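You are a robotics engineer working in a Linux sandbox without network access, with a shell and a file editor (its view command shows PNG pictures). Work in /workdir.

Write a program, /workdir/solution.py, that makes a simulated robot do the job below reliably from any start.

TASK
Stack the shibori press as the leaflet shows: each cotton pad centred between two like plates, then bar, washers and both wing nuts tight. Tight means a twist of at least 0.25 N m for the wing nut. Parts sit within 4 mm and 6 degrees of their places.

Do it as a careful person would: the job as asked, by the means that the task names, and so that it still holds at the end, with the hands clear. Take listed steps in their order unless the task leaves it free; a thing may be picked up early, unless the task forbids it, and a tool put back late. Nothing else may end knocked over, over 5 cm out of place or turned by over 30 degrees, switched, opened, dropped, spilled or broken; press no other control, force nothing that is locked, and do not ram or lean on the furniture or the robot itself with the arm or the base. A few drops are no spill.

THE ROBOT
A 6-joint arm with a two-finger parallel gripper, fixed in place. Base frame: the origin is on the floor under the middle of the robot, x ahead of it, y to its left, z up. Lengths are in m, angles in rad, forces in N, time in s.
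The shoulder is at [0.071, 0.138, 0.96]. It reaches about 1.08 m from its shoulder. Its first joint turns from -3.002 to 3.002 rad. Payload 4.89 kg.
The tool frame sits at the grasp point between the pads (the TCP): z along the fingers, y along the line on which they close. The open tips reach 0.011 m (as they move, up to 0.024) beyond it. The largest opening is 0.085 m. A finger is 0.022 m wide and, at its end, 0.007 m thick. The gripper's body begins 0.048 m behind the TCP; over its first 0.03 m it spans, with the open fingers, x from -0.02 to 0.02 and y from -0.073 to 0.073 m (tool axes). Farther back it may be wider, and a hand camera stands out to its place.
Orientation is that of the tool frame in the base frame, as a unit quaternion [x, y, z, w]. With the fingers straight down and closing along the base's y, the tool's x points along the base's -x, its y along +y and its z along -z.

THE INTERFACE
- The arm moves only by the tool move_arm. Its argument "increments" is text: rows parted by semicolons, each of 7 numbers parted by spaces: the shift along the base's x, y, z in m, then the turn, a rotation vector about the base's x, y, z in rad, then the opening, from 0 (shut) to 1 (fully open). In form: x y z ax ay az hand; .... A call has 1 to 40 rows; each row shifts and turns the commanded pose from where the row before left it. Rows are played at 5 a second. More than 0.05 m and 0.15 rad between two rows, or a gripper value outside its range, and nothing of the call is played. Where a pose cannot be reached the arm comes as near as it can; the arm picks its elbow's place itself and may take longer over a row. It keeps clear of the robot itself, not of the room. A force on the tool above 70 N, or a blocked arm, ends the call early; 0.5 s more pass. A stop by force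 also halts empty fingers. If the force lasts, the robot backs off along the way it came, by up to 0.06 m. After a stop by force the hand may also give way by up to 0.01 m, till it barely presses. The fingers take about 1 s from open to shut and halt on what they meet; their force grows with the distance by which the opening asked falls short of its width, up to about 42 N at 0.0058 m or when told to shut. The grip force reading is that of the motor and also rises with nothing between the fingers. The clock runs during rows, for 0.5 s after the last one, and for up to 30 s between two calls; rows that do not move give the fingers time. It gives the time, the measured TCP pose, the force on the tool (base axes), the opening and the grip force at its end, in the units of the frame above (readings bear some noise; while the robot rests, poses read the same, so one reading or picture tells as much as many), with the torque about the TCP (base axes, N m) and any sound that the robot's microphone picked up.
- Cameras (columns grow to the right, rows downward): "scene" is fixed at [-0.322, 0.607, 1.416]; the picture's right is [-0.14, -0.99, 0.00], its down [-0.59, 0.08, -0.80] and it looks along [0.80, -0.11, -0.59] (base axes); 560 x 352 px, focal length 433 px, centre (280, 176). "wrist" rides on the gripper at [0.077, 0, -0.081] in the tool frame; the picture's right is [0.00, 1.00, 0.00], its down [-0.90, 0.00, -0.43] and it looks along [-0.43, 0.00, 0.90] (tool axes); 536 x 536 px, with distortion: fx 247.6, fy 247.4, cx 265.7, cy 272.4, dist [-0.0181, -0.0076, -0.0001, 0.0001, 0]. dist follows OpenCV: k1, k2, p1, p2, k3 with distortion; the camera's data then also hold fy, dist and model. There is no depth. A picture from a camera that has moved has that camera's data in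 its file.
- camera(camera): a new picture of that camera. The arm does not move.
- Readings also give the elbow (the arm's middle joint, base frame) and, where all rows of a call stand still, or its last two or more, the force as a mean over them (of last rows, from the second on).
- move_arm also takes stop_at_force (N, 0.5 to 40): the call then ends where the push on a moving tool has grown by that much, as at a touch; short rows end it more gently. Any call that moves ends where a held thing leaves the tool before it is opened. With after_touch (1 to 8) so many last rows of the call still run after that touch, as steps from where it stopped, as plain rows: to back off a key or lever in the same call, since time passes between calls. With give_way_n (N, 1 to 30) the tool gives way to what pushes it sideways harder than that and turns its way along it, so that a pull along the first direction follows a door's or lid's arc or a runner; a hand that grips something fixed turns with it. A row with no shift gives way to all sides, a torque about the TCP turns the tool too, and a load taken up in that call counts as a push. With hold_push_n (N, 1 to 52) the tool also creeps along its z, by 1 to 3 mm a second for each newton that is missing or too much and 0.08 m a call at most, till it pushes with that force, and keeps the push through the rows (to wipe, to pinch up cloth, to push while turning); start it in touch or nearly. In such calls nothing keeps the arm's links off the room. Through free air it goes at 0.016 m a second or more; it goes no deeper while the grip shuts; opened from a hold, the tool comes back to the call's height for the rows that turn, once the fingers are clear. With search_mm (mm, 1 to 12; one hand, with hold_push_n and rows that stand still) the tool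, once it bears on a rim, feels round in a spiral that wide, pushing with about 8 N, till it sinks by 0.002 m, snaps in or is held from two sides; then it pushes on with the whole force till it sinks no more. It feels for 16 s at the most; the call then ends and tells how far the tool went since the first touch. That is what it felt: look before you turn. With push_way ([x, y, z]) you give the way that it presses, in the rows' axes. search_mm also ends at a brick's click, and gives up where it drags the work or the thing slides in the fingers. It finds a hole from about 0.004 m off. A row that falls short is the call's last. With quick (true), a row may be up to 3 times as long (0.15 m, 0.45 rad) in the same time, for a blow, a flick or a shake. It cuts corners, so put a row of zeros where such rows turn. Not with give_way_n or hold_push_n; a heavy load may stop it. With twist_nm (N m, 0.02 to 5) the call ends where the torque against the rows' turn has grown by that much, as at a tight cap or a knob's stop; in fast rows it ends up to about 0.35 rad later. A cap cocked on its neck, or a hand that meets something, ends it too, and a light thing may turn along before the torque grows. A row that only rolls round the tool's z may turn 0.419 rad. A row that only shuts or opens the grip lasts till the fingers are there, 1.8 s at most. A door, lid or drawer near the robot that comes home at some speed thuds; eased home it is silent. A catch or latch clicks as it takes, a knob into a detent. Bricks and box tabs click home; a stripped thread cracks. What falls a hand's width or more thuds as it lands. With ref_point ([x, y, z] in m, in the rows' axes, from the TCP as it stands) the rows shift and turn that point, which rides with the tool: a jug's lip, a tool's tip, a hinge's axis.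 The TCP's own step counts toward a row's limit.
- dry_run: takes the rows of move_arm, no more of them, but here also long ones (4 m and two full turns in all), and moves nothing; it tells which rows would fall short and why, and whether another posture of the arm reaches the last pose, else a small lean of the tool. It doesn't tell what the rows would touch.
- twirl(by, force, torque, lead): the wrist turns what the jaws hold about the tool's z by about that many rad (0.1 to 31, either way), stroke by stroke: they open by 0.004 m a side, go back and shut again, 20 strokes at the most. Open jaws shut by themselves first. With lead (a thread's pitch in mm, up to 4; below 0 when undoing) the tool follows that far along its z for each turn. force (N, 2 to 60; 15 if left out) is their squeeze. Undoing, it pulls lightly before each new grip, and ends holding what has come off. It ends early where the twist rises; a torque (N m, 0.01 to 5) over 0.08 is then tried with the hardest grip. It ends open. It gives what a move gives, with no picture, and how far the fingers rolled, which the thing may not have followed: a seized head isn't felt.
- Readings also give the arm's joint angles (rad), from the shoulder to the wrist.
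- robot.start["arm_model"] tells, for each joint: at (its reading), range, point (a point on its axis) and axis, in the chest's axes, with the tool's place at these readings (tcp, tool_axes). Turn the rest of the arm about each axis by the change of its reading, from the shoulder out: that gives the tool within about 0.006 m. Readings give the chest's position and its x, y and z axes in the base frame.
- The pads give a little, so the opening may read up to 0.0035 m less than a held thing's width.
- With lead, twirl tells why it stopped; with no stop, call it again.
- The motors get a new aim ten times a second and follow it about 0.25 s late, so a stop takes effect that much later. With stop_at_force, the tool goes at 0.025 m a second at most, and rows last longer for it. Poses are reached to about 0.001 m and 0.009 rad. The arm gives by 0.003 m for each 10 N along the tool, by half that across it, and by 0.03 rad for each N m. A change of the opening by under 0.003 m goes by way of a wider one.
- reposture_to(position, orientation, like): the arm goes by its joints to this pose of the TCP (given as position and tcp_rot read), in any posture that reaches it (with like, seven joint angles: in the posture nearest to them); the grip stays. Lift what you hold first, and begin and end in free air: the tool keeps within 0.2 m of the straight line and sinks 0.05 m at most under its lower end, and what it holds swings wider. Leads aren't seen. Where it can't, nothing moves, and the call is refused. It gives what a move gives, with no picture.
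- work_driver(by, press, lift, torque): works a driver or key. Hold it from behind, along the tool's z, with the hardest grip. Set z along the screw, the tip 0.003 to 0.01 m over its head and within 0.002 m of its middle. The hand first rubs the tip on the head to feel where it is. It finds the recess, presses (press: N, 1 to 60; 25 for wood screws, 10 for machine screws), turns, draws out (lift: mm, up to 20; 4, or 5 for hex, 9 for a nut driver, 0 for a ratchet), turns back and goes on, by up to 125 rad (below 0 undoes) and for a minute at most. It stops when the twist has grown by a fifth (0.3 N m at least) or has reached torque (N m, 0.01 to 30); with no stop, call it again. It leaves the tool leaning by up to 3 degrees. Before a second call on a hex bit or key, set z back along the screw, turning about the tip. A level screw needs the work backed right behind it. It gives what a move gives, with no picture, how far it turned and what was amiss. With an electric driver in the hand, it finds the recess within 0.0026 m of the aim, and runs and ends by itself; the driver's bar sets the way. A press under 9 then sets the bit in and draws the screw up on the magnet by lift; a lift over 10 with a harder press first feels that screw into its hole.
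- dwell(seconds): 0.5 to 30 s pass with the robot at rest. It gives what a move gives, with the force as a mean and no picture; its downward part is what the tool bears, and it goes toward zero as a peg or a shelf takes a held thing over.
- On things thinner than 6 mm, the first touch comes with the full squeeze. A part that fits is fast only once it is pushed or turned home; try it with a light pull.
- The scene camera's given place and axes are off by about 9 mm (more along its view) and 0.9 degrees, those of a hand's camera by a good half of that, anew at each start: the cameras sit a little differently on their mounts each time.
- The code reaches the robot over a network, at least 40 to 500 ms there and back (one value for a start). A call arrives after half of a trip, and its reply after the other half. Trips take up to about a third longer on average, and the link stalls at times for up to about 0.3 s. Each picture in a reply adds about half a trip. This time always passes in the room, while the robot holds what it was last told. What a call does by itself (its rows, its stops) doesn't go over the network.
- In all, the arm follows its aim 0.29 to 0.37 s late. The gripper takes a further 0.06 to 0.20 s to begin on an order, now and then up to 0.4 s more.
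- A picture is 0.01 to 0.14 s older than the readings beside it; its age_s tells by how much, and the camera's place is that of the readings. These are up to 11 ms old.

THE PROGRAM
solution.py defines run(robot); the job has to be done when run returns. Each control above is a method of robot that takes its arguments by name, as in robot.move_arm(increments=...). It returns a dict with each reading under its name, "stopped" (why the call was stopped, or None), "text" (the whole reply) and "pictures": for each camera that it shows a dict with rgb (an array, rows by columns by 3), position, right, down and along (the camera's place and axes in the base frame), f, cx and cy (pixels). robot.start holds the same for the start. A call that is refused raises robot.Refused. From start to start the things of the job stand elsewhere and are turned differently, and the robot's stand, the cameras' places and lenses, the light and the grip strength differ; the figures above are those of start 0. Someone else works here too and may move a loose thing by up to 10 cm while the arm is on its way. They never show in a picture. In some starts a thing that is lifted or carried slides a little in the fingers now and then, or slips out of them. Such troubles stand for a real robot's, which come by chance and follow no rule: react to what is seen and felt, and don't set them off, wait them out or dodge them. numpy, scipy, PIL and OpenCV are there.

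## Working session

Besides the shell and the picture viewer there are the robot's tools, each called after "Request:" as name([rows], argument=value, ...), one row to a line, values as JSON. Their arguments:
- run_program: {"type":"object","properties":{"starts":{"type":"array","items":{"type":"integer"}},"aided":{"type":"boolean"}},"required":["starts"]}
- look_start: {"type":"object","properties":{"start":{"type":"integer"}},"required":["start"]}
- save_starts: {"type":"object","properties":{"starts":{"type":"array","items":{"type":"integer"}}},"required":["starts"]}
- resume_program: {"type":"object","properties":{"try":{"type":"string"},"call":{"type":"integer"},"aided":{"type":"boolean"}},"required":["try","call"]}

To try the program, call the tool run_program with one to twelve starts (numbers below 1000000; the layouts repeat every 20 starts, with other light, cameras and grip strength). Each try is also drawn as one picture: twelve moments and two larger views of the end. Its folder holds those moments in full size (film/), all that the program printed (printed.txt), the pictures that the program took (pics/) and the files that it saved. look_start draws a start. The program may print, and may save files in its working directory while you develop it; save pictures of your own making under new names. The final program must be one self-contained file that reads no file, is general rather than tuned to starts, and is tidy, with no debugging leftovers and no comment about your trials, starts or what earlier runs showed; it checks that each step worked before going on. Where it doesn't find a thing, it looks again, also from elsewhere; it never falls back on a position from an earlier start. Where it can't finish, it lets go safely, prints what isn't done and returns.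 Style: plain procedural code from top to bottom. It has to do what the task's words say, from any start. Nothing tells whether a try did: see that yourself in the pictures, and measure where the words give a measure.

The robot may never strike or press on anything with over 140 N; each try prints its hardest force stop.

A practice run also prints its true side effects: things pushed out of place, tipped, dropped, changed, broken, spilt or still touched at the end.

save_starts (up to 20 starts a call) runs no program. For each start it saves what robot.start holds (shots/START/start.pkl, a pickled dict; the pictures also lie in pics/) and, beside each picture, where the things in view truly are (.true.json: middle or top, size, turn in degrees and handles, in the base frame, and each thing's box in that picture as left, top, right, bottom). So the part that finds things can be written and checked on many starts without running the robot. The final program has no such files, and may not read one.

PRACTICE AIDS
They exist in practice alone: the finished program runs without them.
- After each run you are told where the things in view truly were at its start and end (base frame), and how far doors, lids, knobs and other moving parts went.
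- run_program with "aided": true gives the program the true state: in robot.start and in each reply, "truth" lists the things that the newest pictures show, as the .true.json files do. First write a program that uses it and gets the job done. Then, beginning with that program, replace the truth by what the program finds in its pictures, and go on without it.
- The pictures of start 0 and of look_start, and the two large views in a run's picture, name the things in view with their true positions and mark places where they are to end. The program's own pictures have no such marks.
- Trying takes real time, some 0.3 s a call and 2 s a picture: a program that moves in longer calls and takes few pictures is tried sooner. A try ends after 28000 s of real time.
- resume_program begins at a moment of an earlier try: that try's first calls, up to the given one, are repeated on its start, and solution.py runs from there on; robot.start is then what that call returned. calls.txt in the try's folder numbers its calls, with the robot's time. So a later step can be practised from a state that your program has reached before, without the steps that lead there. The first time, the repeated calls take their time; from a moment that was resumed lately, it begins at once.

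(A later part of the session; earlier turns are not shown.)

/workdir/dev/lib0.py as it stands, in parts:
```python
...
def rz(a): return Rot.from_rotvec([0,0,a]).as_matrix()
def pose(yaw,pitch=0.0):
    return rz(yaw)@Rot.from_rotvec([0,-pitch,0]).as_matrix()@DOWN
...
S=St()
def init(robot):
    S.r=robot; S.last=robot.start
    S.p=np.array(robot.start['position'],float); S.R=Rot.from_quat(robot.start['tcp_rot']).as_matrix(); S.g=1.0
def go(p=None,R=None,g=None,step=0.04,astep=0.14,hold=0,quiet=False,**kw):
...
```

View /workdir/dev/a.png

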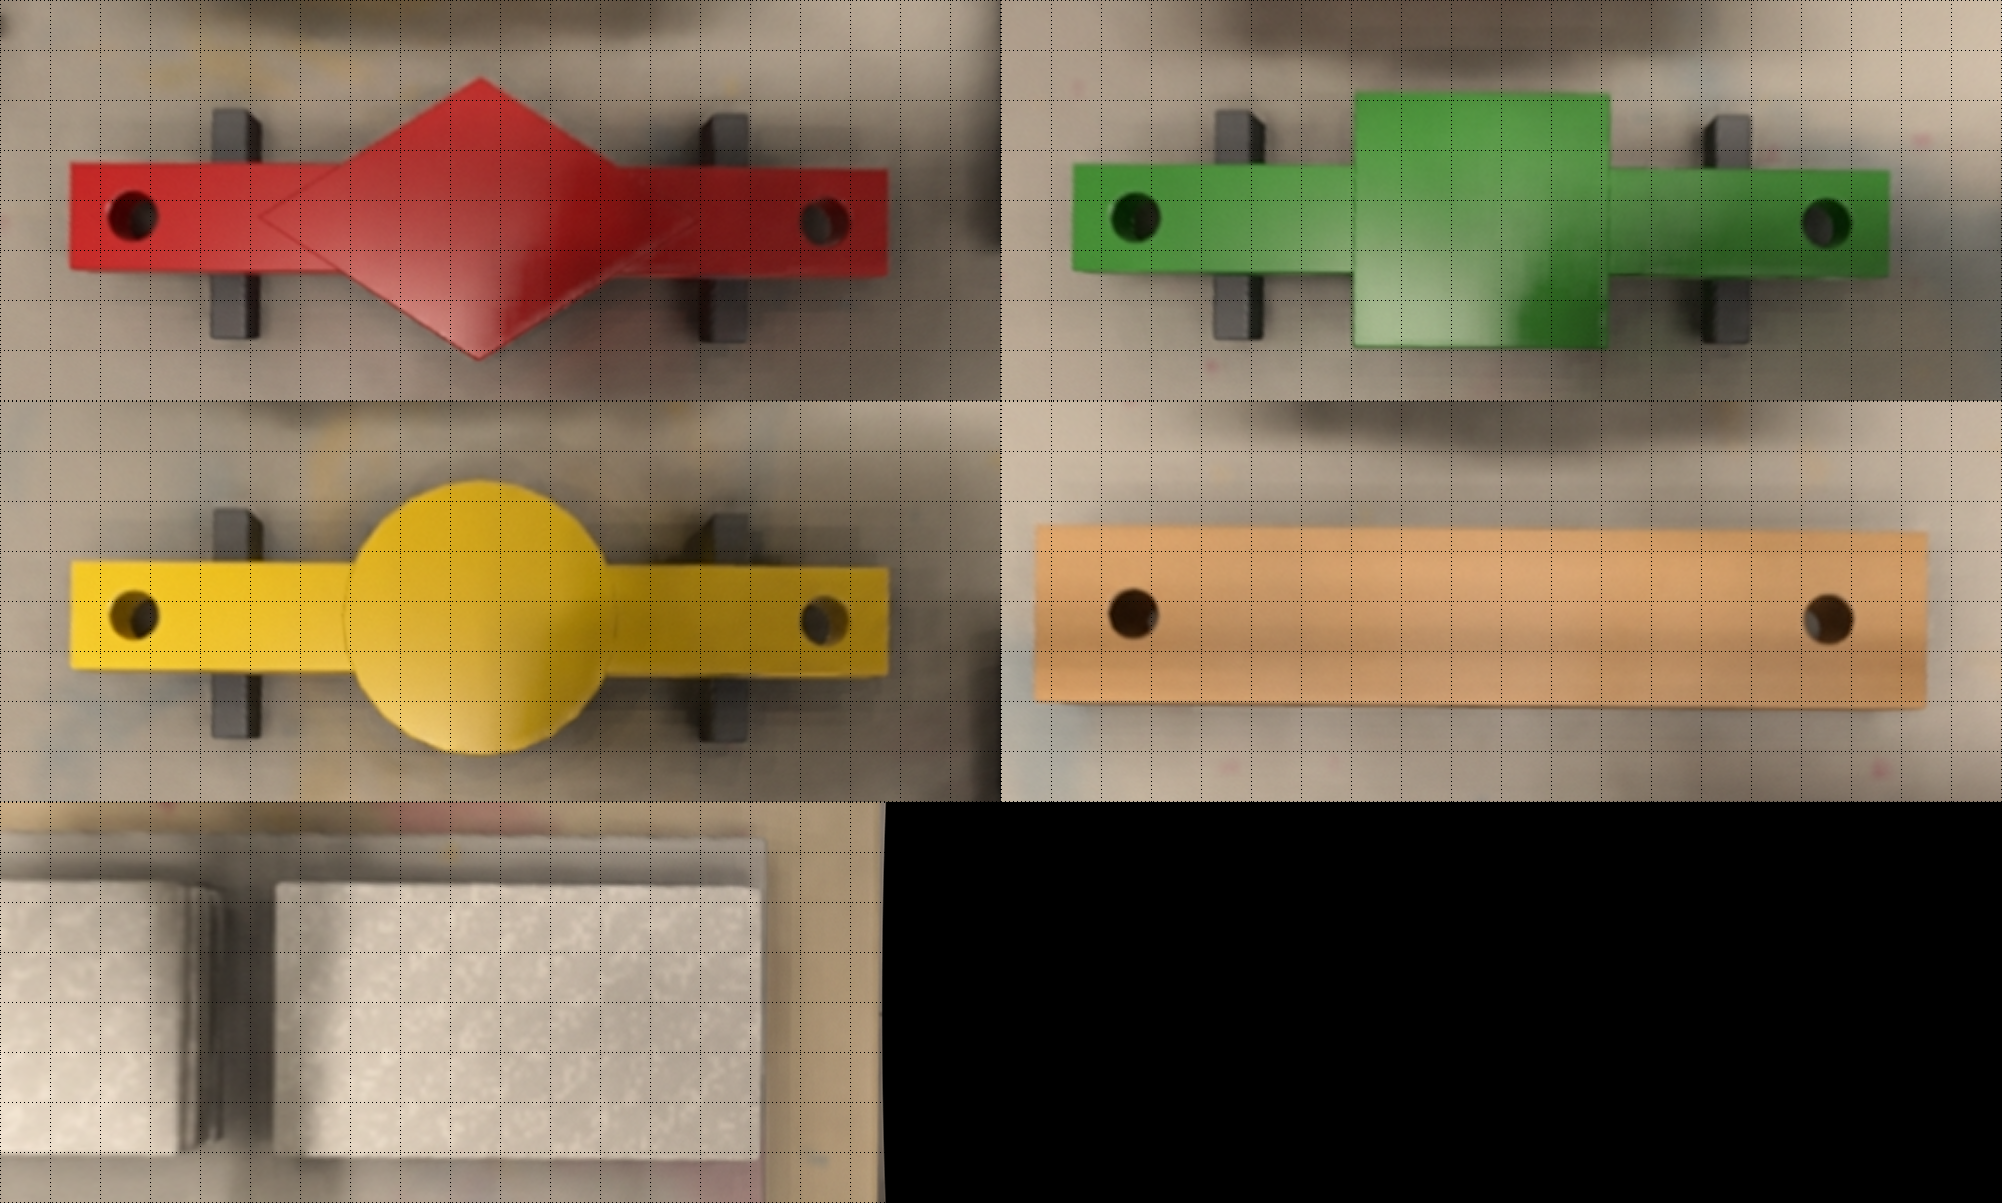

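```bash
cd /workdir; cat >> dev/lib0.py <<'E'
def meas():
    return np.array(S.last['position']), Rot.from_quat(S.last['tcp_rot']).as_matrix()
def settle(p,R,tol=0.00035,n=6):
    p=np.array(p,float)
    go(p,R,quiet=True,step=0.02)
    for k in range(n):
        m,Rm=meas(); e=p-m; w=Rot.from_matrix(R@Rm.T).as_rotvec()
        if np.linalg.norm(e[:2])<tol and abs(e[2])<0.0006 and abs(w[2])<0.004: break
        go(S.p+e*0.8,rz(w[2]*0.7 if abs(w[2])>0.003 else 0)@S.R,quiet=True)
    m,Rm=meas(); print('settled',k,np.round((m-p)*1e3,1),np.round(Rot.from_matrix(Rm@R.T).as_rotvec()*1e3))
def tip(gap):
    s=-0.11+gap/2/0.05715
    return 0.011+0.05715*(np.sqrt(1-s*s)-0.772)
def brief(r): return ' '.join(str(r[k]) for k in ('position','contact_force','moment','finger_gap','grip_force','clock'))+' '+str(r['stopped'])[:40]
E
cat dev/lib0.py > solution.py; cat >> solution.py <<'E'
def run(robot):
    init(robot)
    T={}
    for t in robot.start['truth']: T.setdefault(t['name'],[]).append(t)
    b=np.array(T['press base'][0]['centre'])*[1,1,0]
    u=np.array([1,1,0])/2**.5; v=np.array([1,-1,0])/2**.5
    y=np.pi/4
    out=[]
    def snap(tag,cam='wrist'):
        r=robot.camera(camera=cam); out.append((tag,r['pictures'][cam],S.last['position'],S.last['tcp_rot']))
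    go([S.p[0],S.p[1],1.1])
    go(b+[0,0,1.0],pose(y))
    p=b-0.085*u
    go(p+[0,0,0.82],pose(y))
    for g in (1,0.8,0.65,0.5,0.3,0.1):
        go(p+[0,0,0.782],g=g,hold=3,quiet=True)
        r=go(p+[0,0,0.755],step=0.001,stop_at_force=3,quiet=True)
        print(g,brief(r),'tip',round(r['position'][2]-0.749,4),round(tip(r['finger_gap']),4))
        go(p+[0,0,0.782],quiet=True)
    go(p+[0,0,0.82]);go(b+[0,0,0.82]); 
    r=go(b+[0,0,0.80],quiet=True);r=go(b+[0,0,0.775],step=0.001,stop_at_force=3,quiet=True); print('base top',brief(r))
    go(b+[0,0,0.95],g=0.75)
    c=np.array(T['red diamond plate'][0]['centre'])*[1,1,0]
    R=pose(np.radians(-45+90+57.2))
    R=pose(np.radians(-45+32.8))
    go(c+[0,0,0.95],R)
    z=0.758+0.001+tip(0.0488)
    settle(c+[0,0,z+0.015],R); snap('pre')
    go(c+[0,0,z],step=0.004,stop_at_force=4); settle(c+[0,0,z],R)
    r=go(g=0.0,hold=3); print(brief(r)); snap('held')
    go(S.p+[0,0,0.03],step=0.01)
    go(c+[0,0,0.95]); 
    go(b+[0,0,0.95])
    zz=0.899+0.003+(z-0.758)
    settle(b+[0,0,zz],R); snap('above')
    r=go(S.p-[0,0,0.012],step=0.001,stop_at_force=3); print(brief(r))
    if not r['stopped']:
        for k in range(6):
            r=go(S.p-[0,0,0.022],step=0.004,stop_at_force=6); print(brief(r))
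            if r['stopped']: break
        snap('down')
        go(g=0.72,hold=3)
        go(S.p+[0,0,0.16],step=0.02)
        snap('done')
    pickle.dump(out,open('closeups.pkl','wb'))
E
```

```text
(no output)
```

Request:
run_program(starts=[3], aided=true)

```text
start 3: the program ran to its end; ended at 105 s after 62 calls; force stops 0; side effects: none; picture: runs/007_start3/film.png
truly, at the start (base frame, m): press base middle [0.55, 0.571, 0.824], turned -45.0 degrees; red diamond plate middle [0.359, 0.691, 0.762], turned -45.0 degrees; pleated cotton pad middle [0.696, 0.197, 0.756], turned -135.0 degrees; red diamond plate middle [0.596, 0.306, 0.762], turned -45.0 degrees; yellow round plate middle [0.433, 0.765, 0.762], turned -45.0 degrees; pleated cotton pad middle [0.78, 0.28, 0.756], turned -135.0 degrees; yellow round plate middle [0.744, 0.454, 0.762], turned -45.0 degrees; green square plate middle [0.285, 0.617, 0.762], turned -45.0 degrees; pleated cotton pad middle [0.863, 0.364, 0.756], turned -135.0 degrees; green square plate middle [0.67, 0.38, 0.762], turned -45.0 degrees; clamp bar middle [0.447, 0.468, 0.756], turned -45.0 degrees; steel washer middle [0.179, 0.716, 0.759], turned 135.0 degrees; steel washer middle [0.228, 0.765, 0.759], turned 135.0 degrees; wing nut middle [0.301, 0.812, 0.759], turned -42.0 degrees; wing nut middle [0.322, 0.851, 0.759], turned 72.0 degrees
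truly, at the end (base frame, m): press base middle [0.55, 0.571, 0.824], turned -45.0 degrees; red diamond plate middle [0.551, 0.571, 0.775], turned -45.0 degrees; pleated cotton pad middle [0.696, 0.197, 0.756], turned -135.0 degrees; red diamond plate middle [0.596, 0.306, 0.762], turned -45.0 degrees; yellow round plate middle [0.433, 0.765, 0.762], turned -45.0 degrees; pleated cotton pad middle [0.78, 0.28, 0.756], turned -135.0 degrees; yellow round plate middle [0.744, 0.454, 0.762], turned -45.0 degrees; green square plate middle [0.285, 0.617, 0.762], turned -45.0 degrees; pleated cotton pad middle [0.863, 0.364, 0.756], turned -135.0 degrees; green square plate middle [0.67, 0.38, 0.762], turned -45.0 degrees; clamp bar middle [0.447, 0.468, 0.756], turned -45.0 degrees; steel washer middle [0.179, 0.716, 0.759], turned 135.0 degrees; steel washer middle [0.228, 0.765, 0.759], turned 135.0 degrees; wing nut middle [0.301, 0.812, 0.759], turned -42.0 degrees; wing nut middle [0.322, 0.851, 0.759], turned 72.0 degrees; press board middle [0.52, 0.541, 0.751], turned -45.0 degrees
 0.6913 0.8106] err [ 0.3  0.9 -0.6] [-4.  4.  2.] None [0.7, -0.3, -1.3] 0.0488 78.6
go [0.359 0.691 0.95 ] err [ 0.9 -0.8 -1.5] [-2.  2.  2.] None [0.1, -1.1, -0.5] 0.0488 80.2
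go [0.55  0.571 0.95 ] err [ 0.5  0.3 -1.5] [0. 2. 2.] None [0.0, 0.3, -0.9] 0.0488 82.4
settled 1 [ 0.1 -0.1  0. ] [0. 2. 2.]
go [0.5501 0.5714 0.9122] err [ 0.3 -0.2  0.2] [0. 2. 2.] None [0.0, -0.1, -0.9] 0.0488 88.4
[0.5504, 0.5712, 0.9124] [0.0, -0.1, -0.9] [0.0, -0.02, 0.02] 0.0488 29.3 88.4 None
go [0.5501 0.5714 0.8902] err [-0.2 -0.1  0.4] [0. 2. 2.] None [0.0, 0.0, -0.3] 0.0488 90.4
[0.5499, 0.5713, 0.8906] [0.0, 0.0, -0.3] [-0.01, -0.03, 0.01] 0.0488 29.4 90.4 None
go [0.5501 0.5714 0.8682] err [ 0.9  0.  -0.3] [0. 2. 2.] None [-1.2, 0.2, -1.4] 0.0488 92.5
[0.551, 0.5714, 0.8679] [-1.2, 0.2, -1.4] [0.02, -0.02, -0.01] 0.0488 29.6 92.5 None
go [0.5501 0.5714 0.8462] err [ 0.3  0.3 -0.2] [0. 2. 2.] None [0.0, 0.4, -0.7] 0.0488 94.4
[0.5504, 0.5717, 0.846] [0.0, 0.4, -0.7] [0.01, 0.01, 0.02] 0.0488 29.8 94.4 None
go [0.5501 0.5714 0.8242] err [ 1.  -0.5 -0.8] [0. 4. 2.] None [-0.9, 0.5, 0.1] 0.0488 96.4
[0.5511, 0.5709, 0.8234] [-0.9, 0.5, 0.1] [0.02, 0.02, -0.01] 0.0488 29.3 96.4 None
go [0.5501 0.5714 0.8022] err [ 0.6  0.2 -1.1] [-2.  2.  2.] None [0.0, -0.8, 0.3] 0.0488 98.5
[0.5507, 0.5716, 0.8011] [0.0, -0.8, 0.3] [-0.03, 0.0, -0.05] 0.0488 29.8 98.5 None
go [0.5501 0.5714 0.7802] err [ 0.6  0.2 12.8] [-2.  4.  2.] stopped in row 5: the force on the tool changed by as much as was asked; the commanded pose now lies on the row's line, as far along as the tool got [-0.2, 0.4, 0.0] 0.0488 100.2
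clock: 100.2
position: [0.5507, 0.5716, 0.793]
tcp_rot: [0.105, 0.994, -0.001, -0.002]
contact_force: [-0.2, 0.4, 0.0]
moment: [-0.01, 0.01, -0.02]
finger_gap: 0.0488
grip_force: 29.7
joint angles: [0.682, 0.827, 0.0, 1.318, 2.142, 1.569, 0.894]
elbow: [0.2996, 0.2018, 1.2488]
joints allow a turn about the tool's z of: [2.094, -3.84]
chest position: [0.0001, -0.0, 0.9601]
chest axes: [[1.0, 0.0, 0.0], [0.0, 1.0, 0.0], [0.0, 0.0, 1.0]]
stopped in row 5: the force on the tool changed by as much as was asked; the commanded pose now lies on the row's line, as far along as the tool got
[0.5507, 0.5716, 0.793] [-0.2, 0.4, 0.0] [-0.01, 0.01, -0.02] 0.0488 29.7 100.2 stopped in row 5: the force on the tool 
go [0.5507 0.5716 0.793 ] err [0.  0.  0.1] [0. 0. 0.] None [1.1, -0.3, -0.3] 0.0614 102.3
go [0.5507 0.5716 0.953 ] err [-0.4 -0.6  0.3] [0. 0. 0.] None [0.0, -0.1, 0.0] 0.0614 104.9
```

```bash
cd /workdir; grep -vE '^(clock|position|tcp|contact|moment|finger|grip|joint|elbow|chest|stopped)' runs/007_start3/printed.txt | head -24|cut -c1-200; python3 -c "
import cv2,numpy as np,pickle
o=pickle.load(open('runs/007_start3/closeups.pkl','rb'))
ims=[x[1]['rgb'][::-1,::-1,::-1] for x in o[:6]]; ims.append(ims[0]*0)
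cv2.imwrite('dev/a.png',np.vstack([np.hstack(ims[:3]),np.hstack(ims[3:6])]))
"
```

```text
go [0.1238 0.5167 1.1   ] err [-1.4 -1.3  0.3] [2. 0. 0.] None [-0.3, 0.2, 0.9] 0.0853 1.0
go [0.55  0.571 1.   ] err [-0.5 -0.7  1.9] [ 3. -1.  0.] None [-0.4, -0.1, -0.6] 0.0853 4.2
go [0.4899 0.5109 0.82  ] err [ 0.3 -1.  -0.3] [ 3. -1.  0.] None [1.1, 0.9, 0.6] 0.0853 6.0
1 [0.4898, 0.5106, 0.7597] [-0.2, -0.3, 0.0] [-0.04, -0.02, 0.02] 0.0853 0.2 13.3 stopped in row 25: the force on the tool tip 0.0107 0.011
0.8 [0.49, 0.5106, 0.7659] [-0.5, -0.8, -0.2] [-0.01, -0.04, 0.04] 0.0683 0.7 20.7 stopped in row 18: the force on the tool tip 0.0169 0.0168
0.65 [0.4898, 0.5106, 0.7689] [0.4, -1.4, -0.2] [0.02, -0.04, -0.01] 0.0553 0.0 27.5 stopped in row 15: the force on the tool tip 0.0199 0.0199
0.5 [0.4903, 0.5116, 0.7711] [0.5, -0.3, -1.2] [0.04, -0.01, 0.01] 0.0425 0.2 33.8 stopped in row 13: the force on the tool tip 0.0221 0.022
0.3 [0.4896, 0.5106, 0.7728] [0.5, -0.2, 0.2] [-0.02, -0.02, -0.02] 0.025 0.0 39.9 stopped in row 12: the force on the tool tip 0.0238 0.0237
0.1 [0.4896, 0.5109, 0.7734] [-0.4, -0.1, 0.7] [-0.03, 0.03, 0.02] 0.0087 0.1 46.0 stopped in row 12: the force on the tool tip 0.0244 0.024
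go [0.4899 0.5109 0.82  ] err [-1.3  1.  -0.3] [ 3. -1.  0.] None [0.0, 0.4, -0.1] 0.0087 48.0
go [0.55  0.571 0.82 ] err [ 0.5  0.7 -0.1] [-2.  4.  0.] None [-0.7, 0.5, 1.1] 0.0087 49.5
base top [0.5497, 0.5715, 0.7953] [-0.7, -0.8, -0.7] [0.02, -0.01, -0.02] 0.0087 0.0 52.7 stopped in row 8: the force on the tool 
go [0.55  0.571 0.95 ] err [1.7 0.6 0.6] [ 3. -1.  0.] None [0.1, -0.4, -0.4] 0.0644 54.3
go [0.359 0.691 0.95 ] err [ 0.3  0.1 -0.3] [-4. -2.  2.] None [-0.3, -0.5, 0.3] 0.0644 56.8
settled 5 [0.  0.4 0. ] [-4.  4.  2.]
go [0.359  0.691  0.7801] err [ 1.1  0.3 -1. ] [-4.  4.  2.] None [0.3, 0.6, -0.6] 0.0644 67.4
settled 5 [-0.2 -0.3 -0.4] [-4.  4.  2.]
go [0.3584 0.6913 0.7806] err [ 0.2  0.1 -1. ] [-4.  4.  2.] None [-0.2, -0.2, -0.4] 0.0488 76.6
[0.3586, 0.6914, 0.7796] [-0.2, -0.2, -0.4] [0.0, -0.03, 0.0] 0.0488 29.3 76.6 None
go [0.3584 0.6913 0.8106] err [ 0.3  0.9 -0.6] [-4.  4.  2.] None [0.7, -0.3, -1.3] 0.0488 78.6
go [0.359 0.691 0.95 ] err [ 0.9 -0.8 -1.5] [-2.  2.  2.] None [0.1, -1.1, -0.5] 0.0488 80.2
go [0.55  0.571 0.95 ] err [ 0.5  0.3 -1.5] [0. 2. 2.] None [0.0, 0.3, -0.9] 0.0488 82.4
settled 1 [ 0.1 -0.1  0. ] [0. 2. 2.]
go [0.5501 0.5714 0.9122] err [ 0.3 -0.2  0.2] [0. 2. 2.] None [0.0, -0.1, -0.9] 0.0488 88.4
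```

View /workdir/dev/a.png

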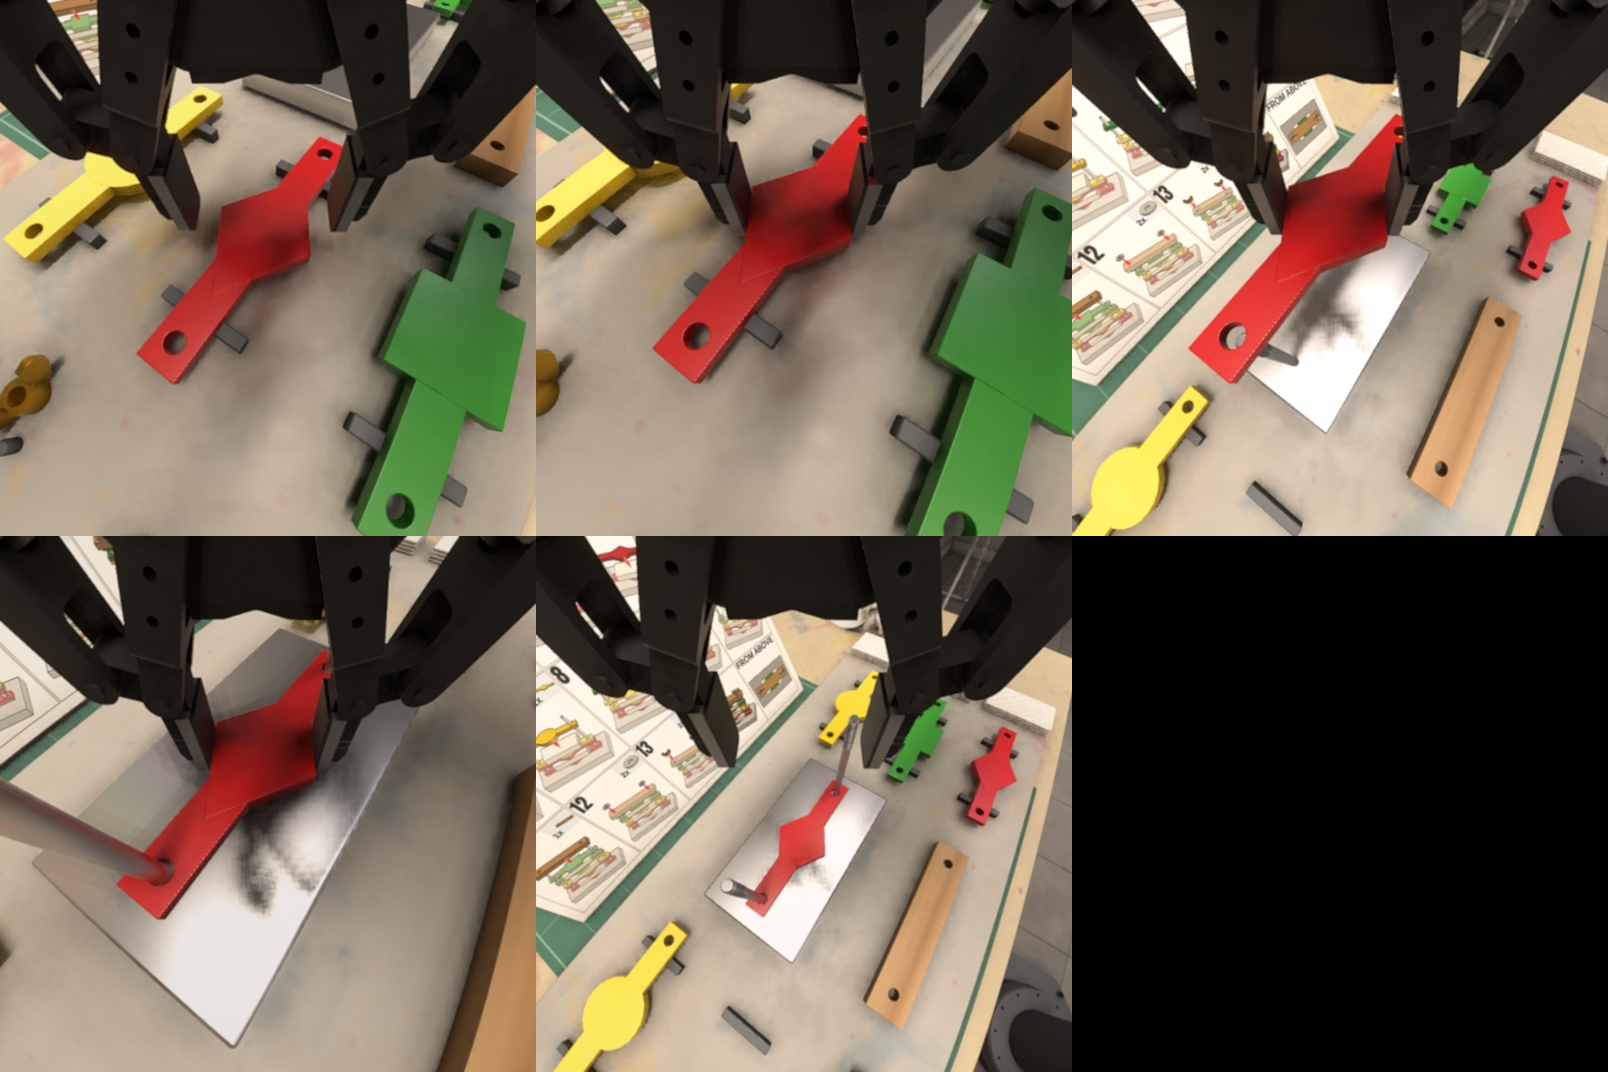

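```bash
cd /workdir; sed -i 's/        if not quiet: print(r\[.text.\])/        pass/' dev/lib0.py; cat dev/lib0.py > solution.py; cat >> solution.py <<'E'
def run(robot):
    init(robot)
    T={}
    for t in robot.start['truth']: T.setdefault(t['name'],[]).append(t)
    b=np.array([0.5503,0.5712,0])
    u=np.array([1,1,0])/2**.5; v=np.array([1,-1,0])/2**.5
    y=np.pi/4
    out=[]
    def snap(tag,cam='wrist'):
        r=robot.camera(camera=cam); out.append((tag,r['pictures'][cam],S.last['position'],S.last['tcp_rot'],r['truth']))
        pickle.dump(out,open('closeups.pkl','wb'))
    go([S.p[0],S.p[1],1.1])
    go(b+[0,0,1.0],pose(y))
    snap('over')
    def carry(c,zb,w,yaw0,yaw1,dst,zfloor,off=0.0,lift=0.001,thread=True,g=0.0):
        c=np.array([c[0],c[1],0]); R0=pose(np.radians(yaw0)); R1=pose(np.radians(yaw1))
        c=c+off*R0[:,0]; dst=dst+off*R1[:,0]
        go(c*0.9+[0,0,0.95],R0,g=(w+0.014)/0.0853,quiet=True)
        z=zb+lift+tip(w)
        go(c+[0,0,z+0.05],quiet=True)
        settle(c+[0,0,z+0.012],R0)
        go(S.p-[0,0,0.012],step=0.002,stop_at_force=4); settle(c+[0,0,z],R0)
        r=go(g=g,hold=2,quiet=True); print('grip',brief(r)); 
        m,_=meas(); dz=m[2]-zb
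        go(S.p+[0,0,0.03],step=0.01,quiet=True)
        go(c*0.9+[0,0,0.95],quiet=True); 
        go(dst+[0,0,0.95],R1,quiet=True)
        settle(dst+[0,0,0.899+0.003+dz],R1); snap('above')
        if zfloor is None: return dz
        r=go(S.p-[0,0,0.012],step=0.001,stop_at_force=3,quiet=True); print('enter',brief(r))
        if r['stopped']:
            r=go(hold=10,hold_push_n=6,search_mm=3,quiet=True); print(r['text'])
            m,_=meas(); S.p=m
        r=go([S.p[0],S.p[1],zfloor+dz-0.004],step=0.003,stop_at_force=5,quiet=True); print('down',brief(r),'floor',r['position'][2]-dz)
        snap('down')
        go(g=(w+0.012)/0.0853,hold=1,quiet=True)
        go([S.p[0],S.p[1],0.95],step=0.02,quiet=True)
    z=0.771; k=0
    for n,w,dy in [('red diamond plate',0.0488,32.8),('yellow round plate',0.056,0),('green square plate',0.052,0)]:
        carry(T[n][0]['centre'],0.758,w,-45+dy,-45+dy,b,z); z+=0.008
        carry(T['pleated cotton pad'][k]['centre'],0.749,0.056,45,-45,b,z,off=0.02 if k==0 else 0,lift=0.002); z+=0.014; k+=1
        carry(T[n][1]['centre'],0.758,w,-45+dy,-45+dy,b,z); z+=0.008
    carry(T['clamp bar'][0]['centre'],0.749,0.036,-45,-45,b,z,lift=0.002); z+=0.014
    for k in (0,1):
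        carry(T['steel washer'][k]['centre'],0.758,0.024,45,45,b+(0.07 if k else -0.07)*v,z,lift=-0.0005)
    n=T['wing nut'][0]
    dz=carry(n['centre'],0.749,0.039,n['yaw']+90,45,b-0.07*v,None,lift=0.004)
    print('dz',dz)
E
```

```text
(no output)
```

Request:
run_program(starts=[3], aided=true)

```text
start 3: the program ran to its end; ended at 588 s after 367 calls; force stops 0; side effects: press nut is still touched; picture: runs/008_start3/film.png
truly, at the start (base frame, m): press base middle [0.55, 0.571, 0.824], turned -45.0 degrees; red diamond plate middle [0.359, 0.691, 0.762], turned -45.0 degrees; pleated cotton pad middle [0.696, 0.197, 0.756], turned -135.0 degrees; red diamond plate middle [0.596, 0.306, 0.762], turned -45.0 degrees; yellow round plate middle [0.433, 0.765, 0.762], turned -45.0 degrees; pleated cotton pad middle [0.78, 0.28, 0.756], turned -135.0 degrees; yellow round plate middle [0.744, 0.454, 0.762], turned -45.0 degrees; green square plate middle [0.285, 0.617, 0.762], turned -45.0 degrees; pleated cotton pad middle [0.863, 0.364, 0.756], turned -135.0 degrees; green square plate middle [0.67, 0.38, 0.762], turned -45.0 degrees; clamp bar middle [0.447, 0.468, 0.756], turned -45.0 degrees; steel washer middle [0.179, 0.716, 0.759], turned 135.0 degrees; steel washer middle [0.228, 0.765, 0.759], turned 135.0 degrees; wing nut middle [0.301, 0.812, 0.759], turned -42.0 degrees; wing nut middle [0.322, 0.851, 0.759], turned 72.0 degrees
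truly, at the end (base frame, m): press base middle [0.55, 0.571, 0.824], turned -45.0 degrees; red diamond plate middle [0.551, 0.571, 0.775], turned -45.0 degrees; pleated cotton pad middle [0.55, 0.571, 0.786], turned 135.0 degrees; red diamond plate middle [0.551, 0.571, 0.797], turned -45.0 degrees; yellow round plate middle [0.55, 0.572, 0.805], turned -45.0 degrees; pleated cotton pad middle [0.55, 0.571, 0.815], turned 135.0 degrees; yellow round plate middle [0.549, 0.571, 0.826], turned -45.0 degrees; green square plate middle [0.548, 0.571, 0.834], turned -45.0 degrees; pleated cotton pad middle [0.543, 0.569, 0.845], turned 135.0 degrees; green square plate middle [0.549, 0.571, 0.856], turned -45.0 degrees; clamp bar middle [0.427, 0.448, 0.756], turned -45.0 degrees; steel washer middle [0.5, 0.621, 0.861], turned 135.0 degrees; steel washer middle [0.599, 0.521, 0.862], turned 139.0 degrees; wing nut middle [0.501, 0.621, 0.912], turned -45.0 degrees; wing nut middle [0.322, 0.851, 0.759], turned 72.0 degrees; press board middle [0.52, 0.541, 0.751], turned -45.0 degrees
pped in row 14: the force on the tool floor 0.8523999999999999
settled 2 [ 0.1 -0.2 -0.1] [-1. -2. -0.]
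go [0.4484 0.4677 0.7742] err [-0.6 -0.2 -0.1] [-2.  1. -0.] None [0.0, 1.5, 0.2] 0.05 420.8
settled 5 [ 0.8 -0.6  0.4] [-1. -2. -0.]
grip [0.4477, 0.4677, 0.7742] [0.3, 0.0, 0.5] [-0.02, 0.04, 0.03] 0.0361 29.7 430.1 None
settled 0 [0.1 0.  0. ] [ 2. -5. -0.]
enter [0.5504, 0.5704, 0.9155] [0.0, 0.6, -0.5] [0.01, -0.03, 0.0] 0.0 23.5 440.8 None
down [0.5503, 0.5713, 0.8839] [-0.3, -0.2, 3.3] [-0.01, 0.03, 0.03] 0.0 24.2 443.9 None floor 0.8587
settled 5 [-0.2  0.3 -0. ] [-3.  1.  5.]
go [0.1778 0.7169 0.7804] err [1.1 0.2 0.6] [-3.  1.  1.] None [0.3, -0.9, -0.8] 0.038 462.4
settled 5 [ 0.8  0.  -0.2] [-3.  1.  5.]
grip [0.1798, 0.716, 0.7811] [-0.7, 0.8, 0.7] [-0.02, 0.04, 0.0] 0.0242 30.4 471.7 None
settled 5 [-0.3  0.2  0.3] [-4.  0. -4.]
enter [0.5007, 0.6218, 0.9132] [0.0, -0.3, -0.6] [0.01, 0.01, 0.0] 0.0242 29.6 490.3 None
down [0.5017, 0.6212, 0.8956] [-1.8, -1.7, 0.6] [-0.03, 0.05, -0.04] 0.0242 29.4 492.5 None floor 0.8724999999999999
settled 1 [0.2 0.  0.3] [-3.  3. -4.]
go [0.2278 0.7654 0.7805] err [ 0.3 -0.8 -0.2] [-3.  3. -7.] None [0.8, 0.4, 0.7] 0.0381 504.8
settled 5 [-0.5  0.6  0.1] [-3.  3.  5.]
grip [0.2275, 0.7657, 0.7815] [0.7, 0.6, 0.5] [0.01, 0.02, -0.02] 0.024 29.6 513.7 None
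settled 2 [-0.2  0.2 -0.3] [-4. -2. -1.]
enter [0.5997, 0.5215, 0.9176] [0.1, -0.3, -0.6] [-0.05, 0.01, 0.0] 0.024 29.6 528.4 stopped in row 11: the force on the tool
clock: 552.4
position: [0.5986, 0.5205, 0.8815]
tcp_rot: [-0.391, 0.921, 0.004, 0.0]
contact_force: [3.7, 4.0, 6.2]
mean force: [-0.85, -0.02, 3.99]
moment: [0.14, -0.02, -0.02]
finger_gap: 0.024
grip_force: 29.8
joint angles: [0.586, 0.712, 0.0, 1.276, 1.99, 1.564, -0.216]
elbow: [0.2873, 0.1582, 1.2834]
joints allow a turn about the tool's z of: [3.142, -2.793]
the tool went since the first touch: [-0.0014, -0.0008, -0.0014]
chest position: [0.0001, -0.0, 0.9601]
chest axes: [[1.0, 0.0, 0.0], [0.0, 1.0, 0.0], [0.0, 0.0, 1.0]]
down [0.5987, 0.5205, 0.8826] [1.1, 3.9, 2.1] [0.08, -0.03, 0.02] 0.024 29.5 553.7 stopped in row 3: the force on the tool  floor 0.8591000000000001
settled 5 [-0.3  0.8 -0.8] [0. 4. 0.]
go [0.302  0.8138 0.7754] err [-1.  -2.   0.9] [ 0.  4. -5.] None [0.8, -0.9, -0.3] 0.053 571.3
settled 2 [-0.1 -0.2 -0.3] [0. 4. 0.]
grip [0.2982, 0.8141, 0.7761] [-4.9, 6.7, 0.7] [0.14, 0.06, -0.12] 0.0387 29.8 576.6 None
settled 3 [0.3 0.1 0.1] [-7.  6. -1.]
dz 0.027100000000000013
```

```bash
cd /workdir; grep -E '^(grip |enter|down|settled)' runs/008_start3/printed.txt | head -66|cut -c1-200; python3 -c "
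import cv2,numpy as np,pickle
o=pickle.load(open('runs/008_start3/closeups.pkl','rb'))
print(len(o))
ims=[cv2.resize(x[1]['rgb'][::-1,::-1,::-1],(335,335),interpolation=cv2.INTER_AREA) for x in o]; ims+=[ims[0]*0]*6
cv2.imwrite('dev/a.png',np.vstack([np.hstack(ims[i*6:i*6+6]) for i in range(5)]))
"; grep -n camera runs/008_start3/calls.txt | tr '\n' ';'
```

```text
settled 5 [-0.7  0.  -0.6] [-2.  0.  0.]
settled 5 [ 0.3 -0.2 -0.7] [-2.  2.  0.]
grip [0.3593, 0.6908, 0.7796] [-0.5, -0.5, -0.4] [0.0, 0.04, 0.02] 0.0488 30.2 27.2 None
settled 5 [ 0.7 -0.5 -0.1] [-2.  2.  0.]
enter [0.5508, 0.5718, 0.9111] [0.5, 0.1, 0.0] [0.03, 0.03, -0.01] 0.0488 29.8 45.4 None
down [0.5509, 0.5708, 0.793] [0.4, -0.4, 0.0] [0.02, 0.02, 0.04] 0.0488 29.8 55.5 stopped in row 1: the force on the tool  floor 0.7714000000000001
settled 1 [ 0.  -0.3  0.2] [ 3. -1. -1.]
settled 5 [-0.2 -0.3  0.2] [ 2.  1. -1.]
grip [0.6817, 0.1827, 0.771] [-0.1, -0.2, -0.2] [0.0, 0.0, -0.01] 0.056 29.4 77.4 None
settled 5 [-0.1  0.4  0.3] [ 0. -4. -3.]
enter [0.5367, 0.5845, 0.9123] [0.2, 0.5, 0.0] [0.01, 0.01, 0.01] 0.056 29.8 95.3 None
down [0.5354, 0.5847, 0.8035] [-0.3, -0.1, 0.2] [-0.08, -0.02, -0.01] 0.056 29.6 104.0 stopped in row 39: the force on the tool floor 0.7815
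settled 5 [ 0.2  0.2 -0.9] [-2.  2.  2.]
settled 1 [ 0.1  0.1 -0.6] [-2.  2.  2.]
grip [0.5961, 0.3061, 0.7796] [-0.5, 0.4, -0.3] [-0.03, 0.0, -0.03] 0.0489 29.1 125.7 None
settled 0 [-0.2  0.  -0.4] [-2.  4.  2.]
enter [0.5507, 0.5702, 0.9114] [0.0, -0.2, -0.8] [-0.02, 0.0, 0.0] 0.0489 29.3 136.5 None
down [0.5513, 0.5705, 0.8149] [-0.5, 1.0, 0.7] [0.01, -0.03, -0.02] 0.0489 29.2 144.1 stopped in row 34: the force on the tool floor 0.7933
settled 5 [-0.3  0.1  0.4] [-2.  1.  4.]
settled 5 [0.1 0.4 0.7] [-3. -1.  4.]
grip [0.4332, 0.7655, 0.7788] [0.1, -0.2, -0.1] [-0.01, 0.01, -0.02] 0.0563 29.7 170.6 None
settled 5 [-0.1  0.6 -0.8] [-2.  1.  4.]
enter [0.5501, 0.5715, 0.9111] [0.8, 0.1, 0.1] [0.03, 0.02, 0.03] 0.0563 29.6 187.0 None
down [0.5501, 0.5708, 0.8218] [-0.2, -0.3, 0.7] [-0.05, 0.05, 0.02] 0.0563 29.8 194.5 stopped in row 32: the force on the tool floor 0.8009999999999999
settled 5 [1.  0.3 0.1] [ 3. -3. -1.]
settled 4 [-0.1 -0.2  0.6] [ 4. -5. -1.]
grip [0.7799, 0.2799, 0.7714] [-0.1, 0.6, 1.9] [-0.01, 0.01, 0.0] 0.0559 29.9 220.7 None
settled 5 [0.4 0.1 0.5] [ 1.  2. -0.]
enter [0.5507, 0.5713, 0.9132] [-0.1, 0.0, 0.5] [-0.01, 0.01, 0.04] 0.0559 29.4 238.4 None
down [0.5506, 0.5709, 0.8311] [-0.1, -0.7, 0.9] [-0.02, -0.06, 0.03] 0.0559 29.7 245.1 stopped in row 29: the force on the tool floor 0.8087
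settled 5 [ 0.2  0.1 -0.7] [ 1. -7. -0.]
settled 5 [ 0.2  0.3 -0.2] [ 0. -4. -0.]
grip [0.7442, 0.4543, 0.7789] [-0.2, 0.6, 0.2] [0.01, 0.04, 0.04] 0.0559 29.7 271.6 None
settled 2 [ 0.1  0.2 -0.2] [ 0. -4. -0.]
enter [0.5502, 0.5706, 0.9101] [0.2, 0.4, 0.2] [0.0, -0.01, 0.0] 0.0559 29.8 284.3 None
down [0.5507, 0.5704, 0.8439] [-0.3, 0.4, 0.8] [-0.02, -0.01, -0.02] 0.0559 29.8 290.1 stopped in row 24: the force on the tool floor 0.823
settled 1 [ 0.2 -0.1 -0. ] [ 2. -1. -0.]
settled 2 [0.  0.3 0.1] [ 2. -1. -0.]
grip [0.285, 0.6173, 0.7796] [0.4, -0.2, -0.3] [-0.02, 0.01, -0.02] 0.052 29.8 307.6 None
settled 2 [ 0.1  0.3 -0.5] [ 2. -1. -0.]
enter [0.5514, 0.5711, 0.9113] [-0.2, -0.2, 0.1] [0.01, 0.01, -0.02] 0.052 29.4 320.3 None
down [0.5504, 0.5713, 0.8526] [0.5, 0.3, 1.6] [-0.02, 0.0, 0.02] 0.052 29.4 325.6 stopped in row 21: the force on the tool floor 0.8310000000000001
settled 5 [ 0.2  0.5 -0.2] [-1.  2.  2.]
settled 3 [ 0.2 -0.1  0.6] [-1.  2.  2.]
grip [0.8632, 0.3639, 0.7715] [0.8, 0.0, 2.4] [-0.01, 0.03, 0.01] 0.056 29.6 349.2 None
settled 1 [-0.3 -0.1  0.3] [-4.  2. -0.]
enter [0.5507, 0.5717, 0.914] [-0.7, -0.1, -0.5] [-0.01, -0.03, 0.01] 0.056 29.8 362.1 None
down [0.5505, 0.5718, 0.8936] [-0.1, -1.4, -0.3] [0.01, -0.02, 0.01] 0.0108 1.0 364.4 stopped in row 9: the held thing left th floor 0.8711
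settled 1 [ 0.2 -0.1  0.6] [ 2. -1. -0.]
settled 5 [-0.1 -0.7  0.4] [ 2. -1. -0.]
grip [0.6699, 0.3793, 0.78] [-0.7, 0.1, -0.3] [-0.01, 0.01, -0.02] 0.0523 29.8 386.2 None
settled 5 [ 0.   0.4 -0.1] [ 2. -1. -0.]
enter [0.5512, 0.5703, 0.9126] [-0.2, -0.1, 0.0] [0.03, -0.02, 0.02] 0.0523 28.7 404.4 None
down [0.5516, 0.5709, 0.8744] [-0.1, -0.8, 1.0] [0.01, 0.0, -0.01] 0.0523 29.4 408.2 stopped in row 14: the force on the tool floor 0.8523999999999999
settled 2 [ 0.1 -0.2 -0.1] [-1. -2. -0.]
settled 5 [ 0.8 -0.6  0.4] [-1. -2. -0.]
grip [0.4477, 0.4677, 0.7742] [0.3, 0.0, 0.5] [-0.02, 0.04, 0.03] 0.0361 29.7 430.1 None
settled 0 [0.1 0.  0. ] [ 2. -5. -0.]
enter [0.5504, 0.5704, 0.9155] [0.0, 0.6, -0.5] [0.01, -0.03, 0.0] 0.0 23.5 440.8 None
down [0.5503, 0.5713, 0.8839] [-0.3, -0.2, 3.3] [-0.01, 0.03, 0.03] 0.0 24.2 443.9 None floor 0.8587
settled 5 [-0.2  0.3 -0. ] [-3.  1.  5.]
settled 5 [ 0.8  0.  -0.2] [-3.  1.  5.]
grip [0.1798, 0.716, 0.7811] [-0.7, 0.8, 0.7] [-0.02, 0.04, 0.0] 0.0242 30.4 471.7 None
settled 5 [-0.3  0.2  0.3] [-4.  0. -4.]
enter [0.5007, 0.6218, 0.9132] [0.0, -0.3, -0.6] [0.01, 0.01, 0.0] 0.0242 29.6 490.3 None
down [0.5017, 0.6212, 0.8956] [-1.8, -1.7, 0.6] [-0.03, 0.05, -0.04] 0.0242 29.4 492.5 None floor 0.8724999999999999
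26
3:3 4.4 s camera;32:32 41.9 s camera;36:36 55.7 s camera;61:61 91.7 s camera;64:64 104.2 s camera;84:84 133.0 s camera;87:87 144.3 s camera;118:118 183.5 s camera;121:121 194.8 s camera;150:150 234.9 s camera;153:153 245.4 s camera;180:180 280.8 s camera;183:183 290.3 s camera;201:201 316.8 s camera;204:204 325.8 s camera;227:227 358.6 s camera;230:230 364.7 s camera;256:256 400.9 s camera;259:259 408.4 s camera;280:280 437.3 s camera;283:283 444.1 s camera;314:314 486.8 s camera;317:317 492.8 s camera;339:339 525.3 s camera;343:343 554.0 s camera;367:367 587.5 s camera;
```

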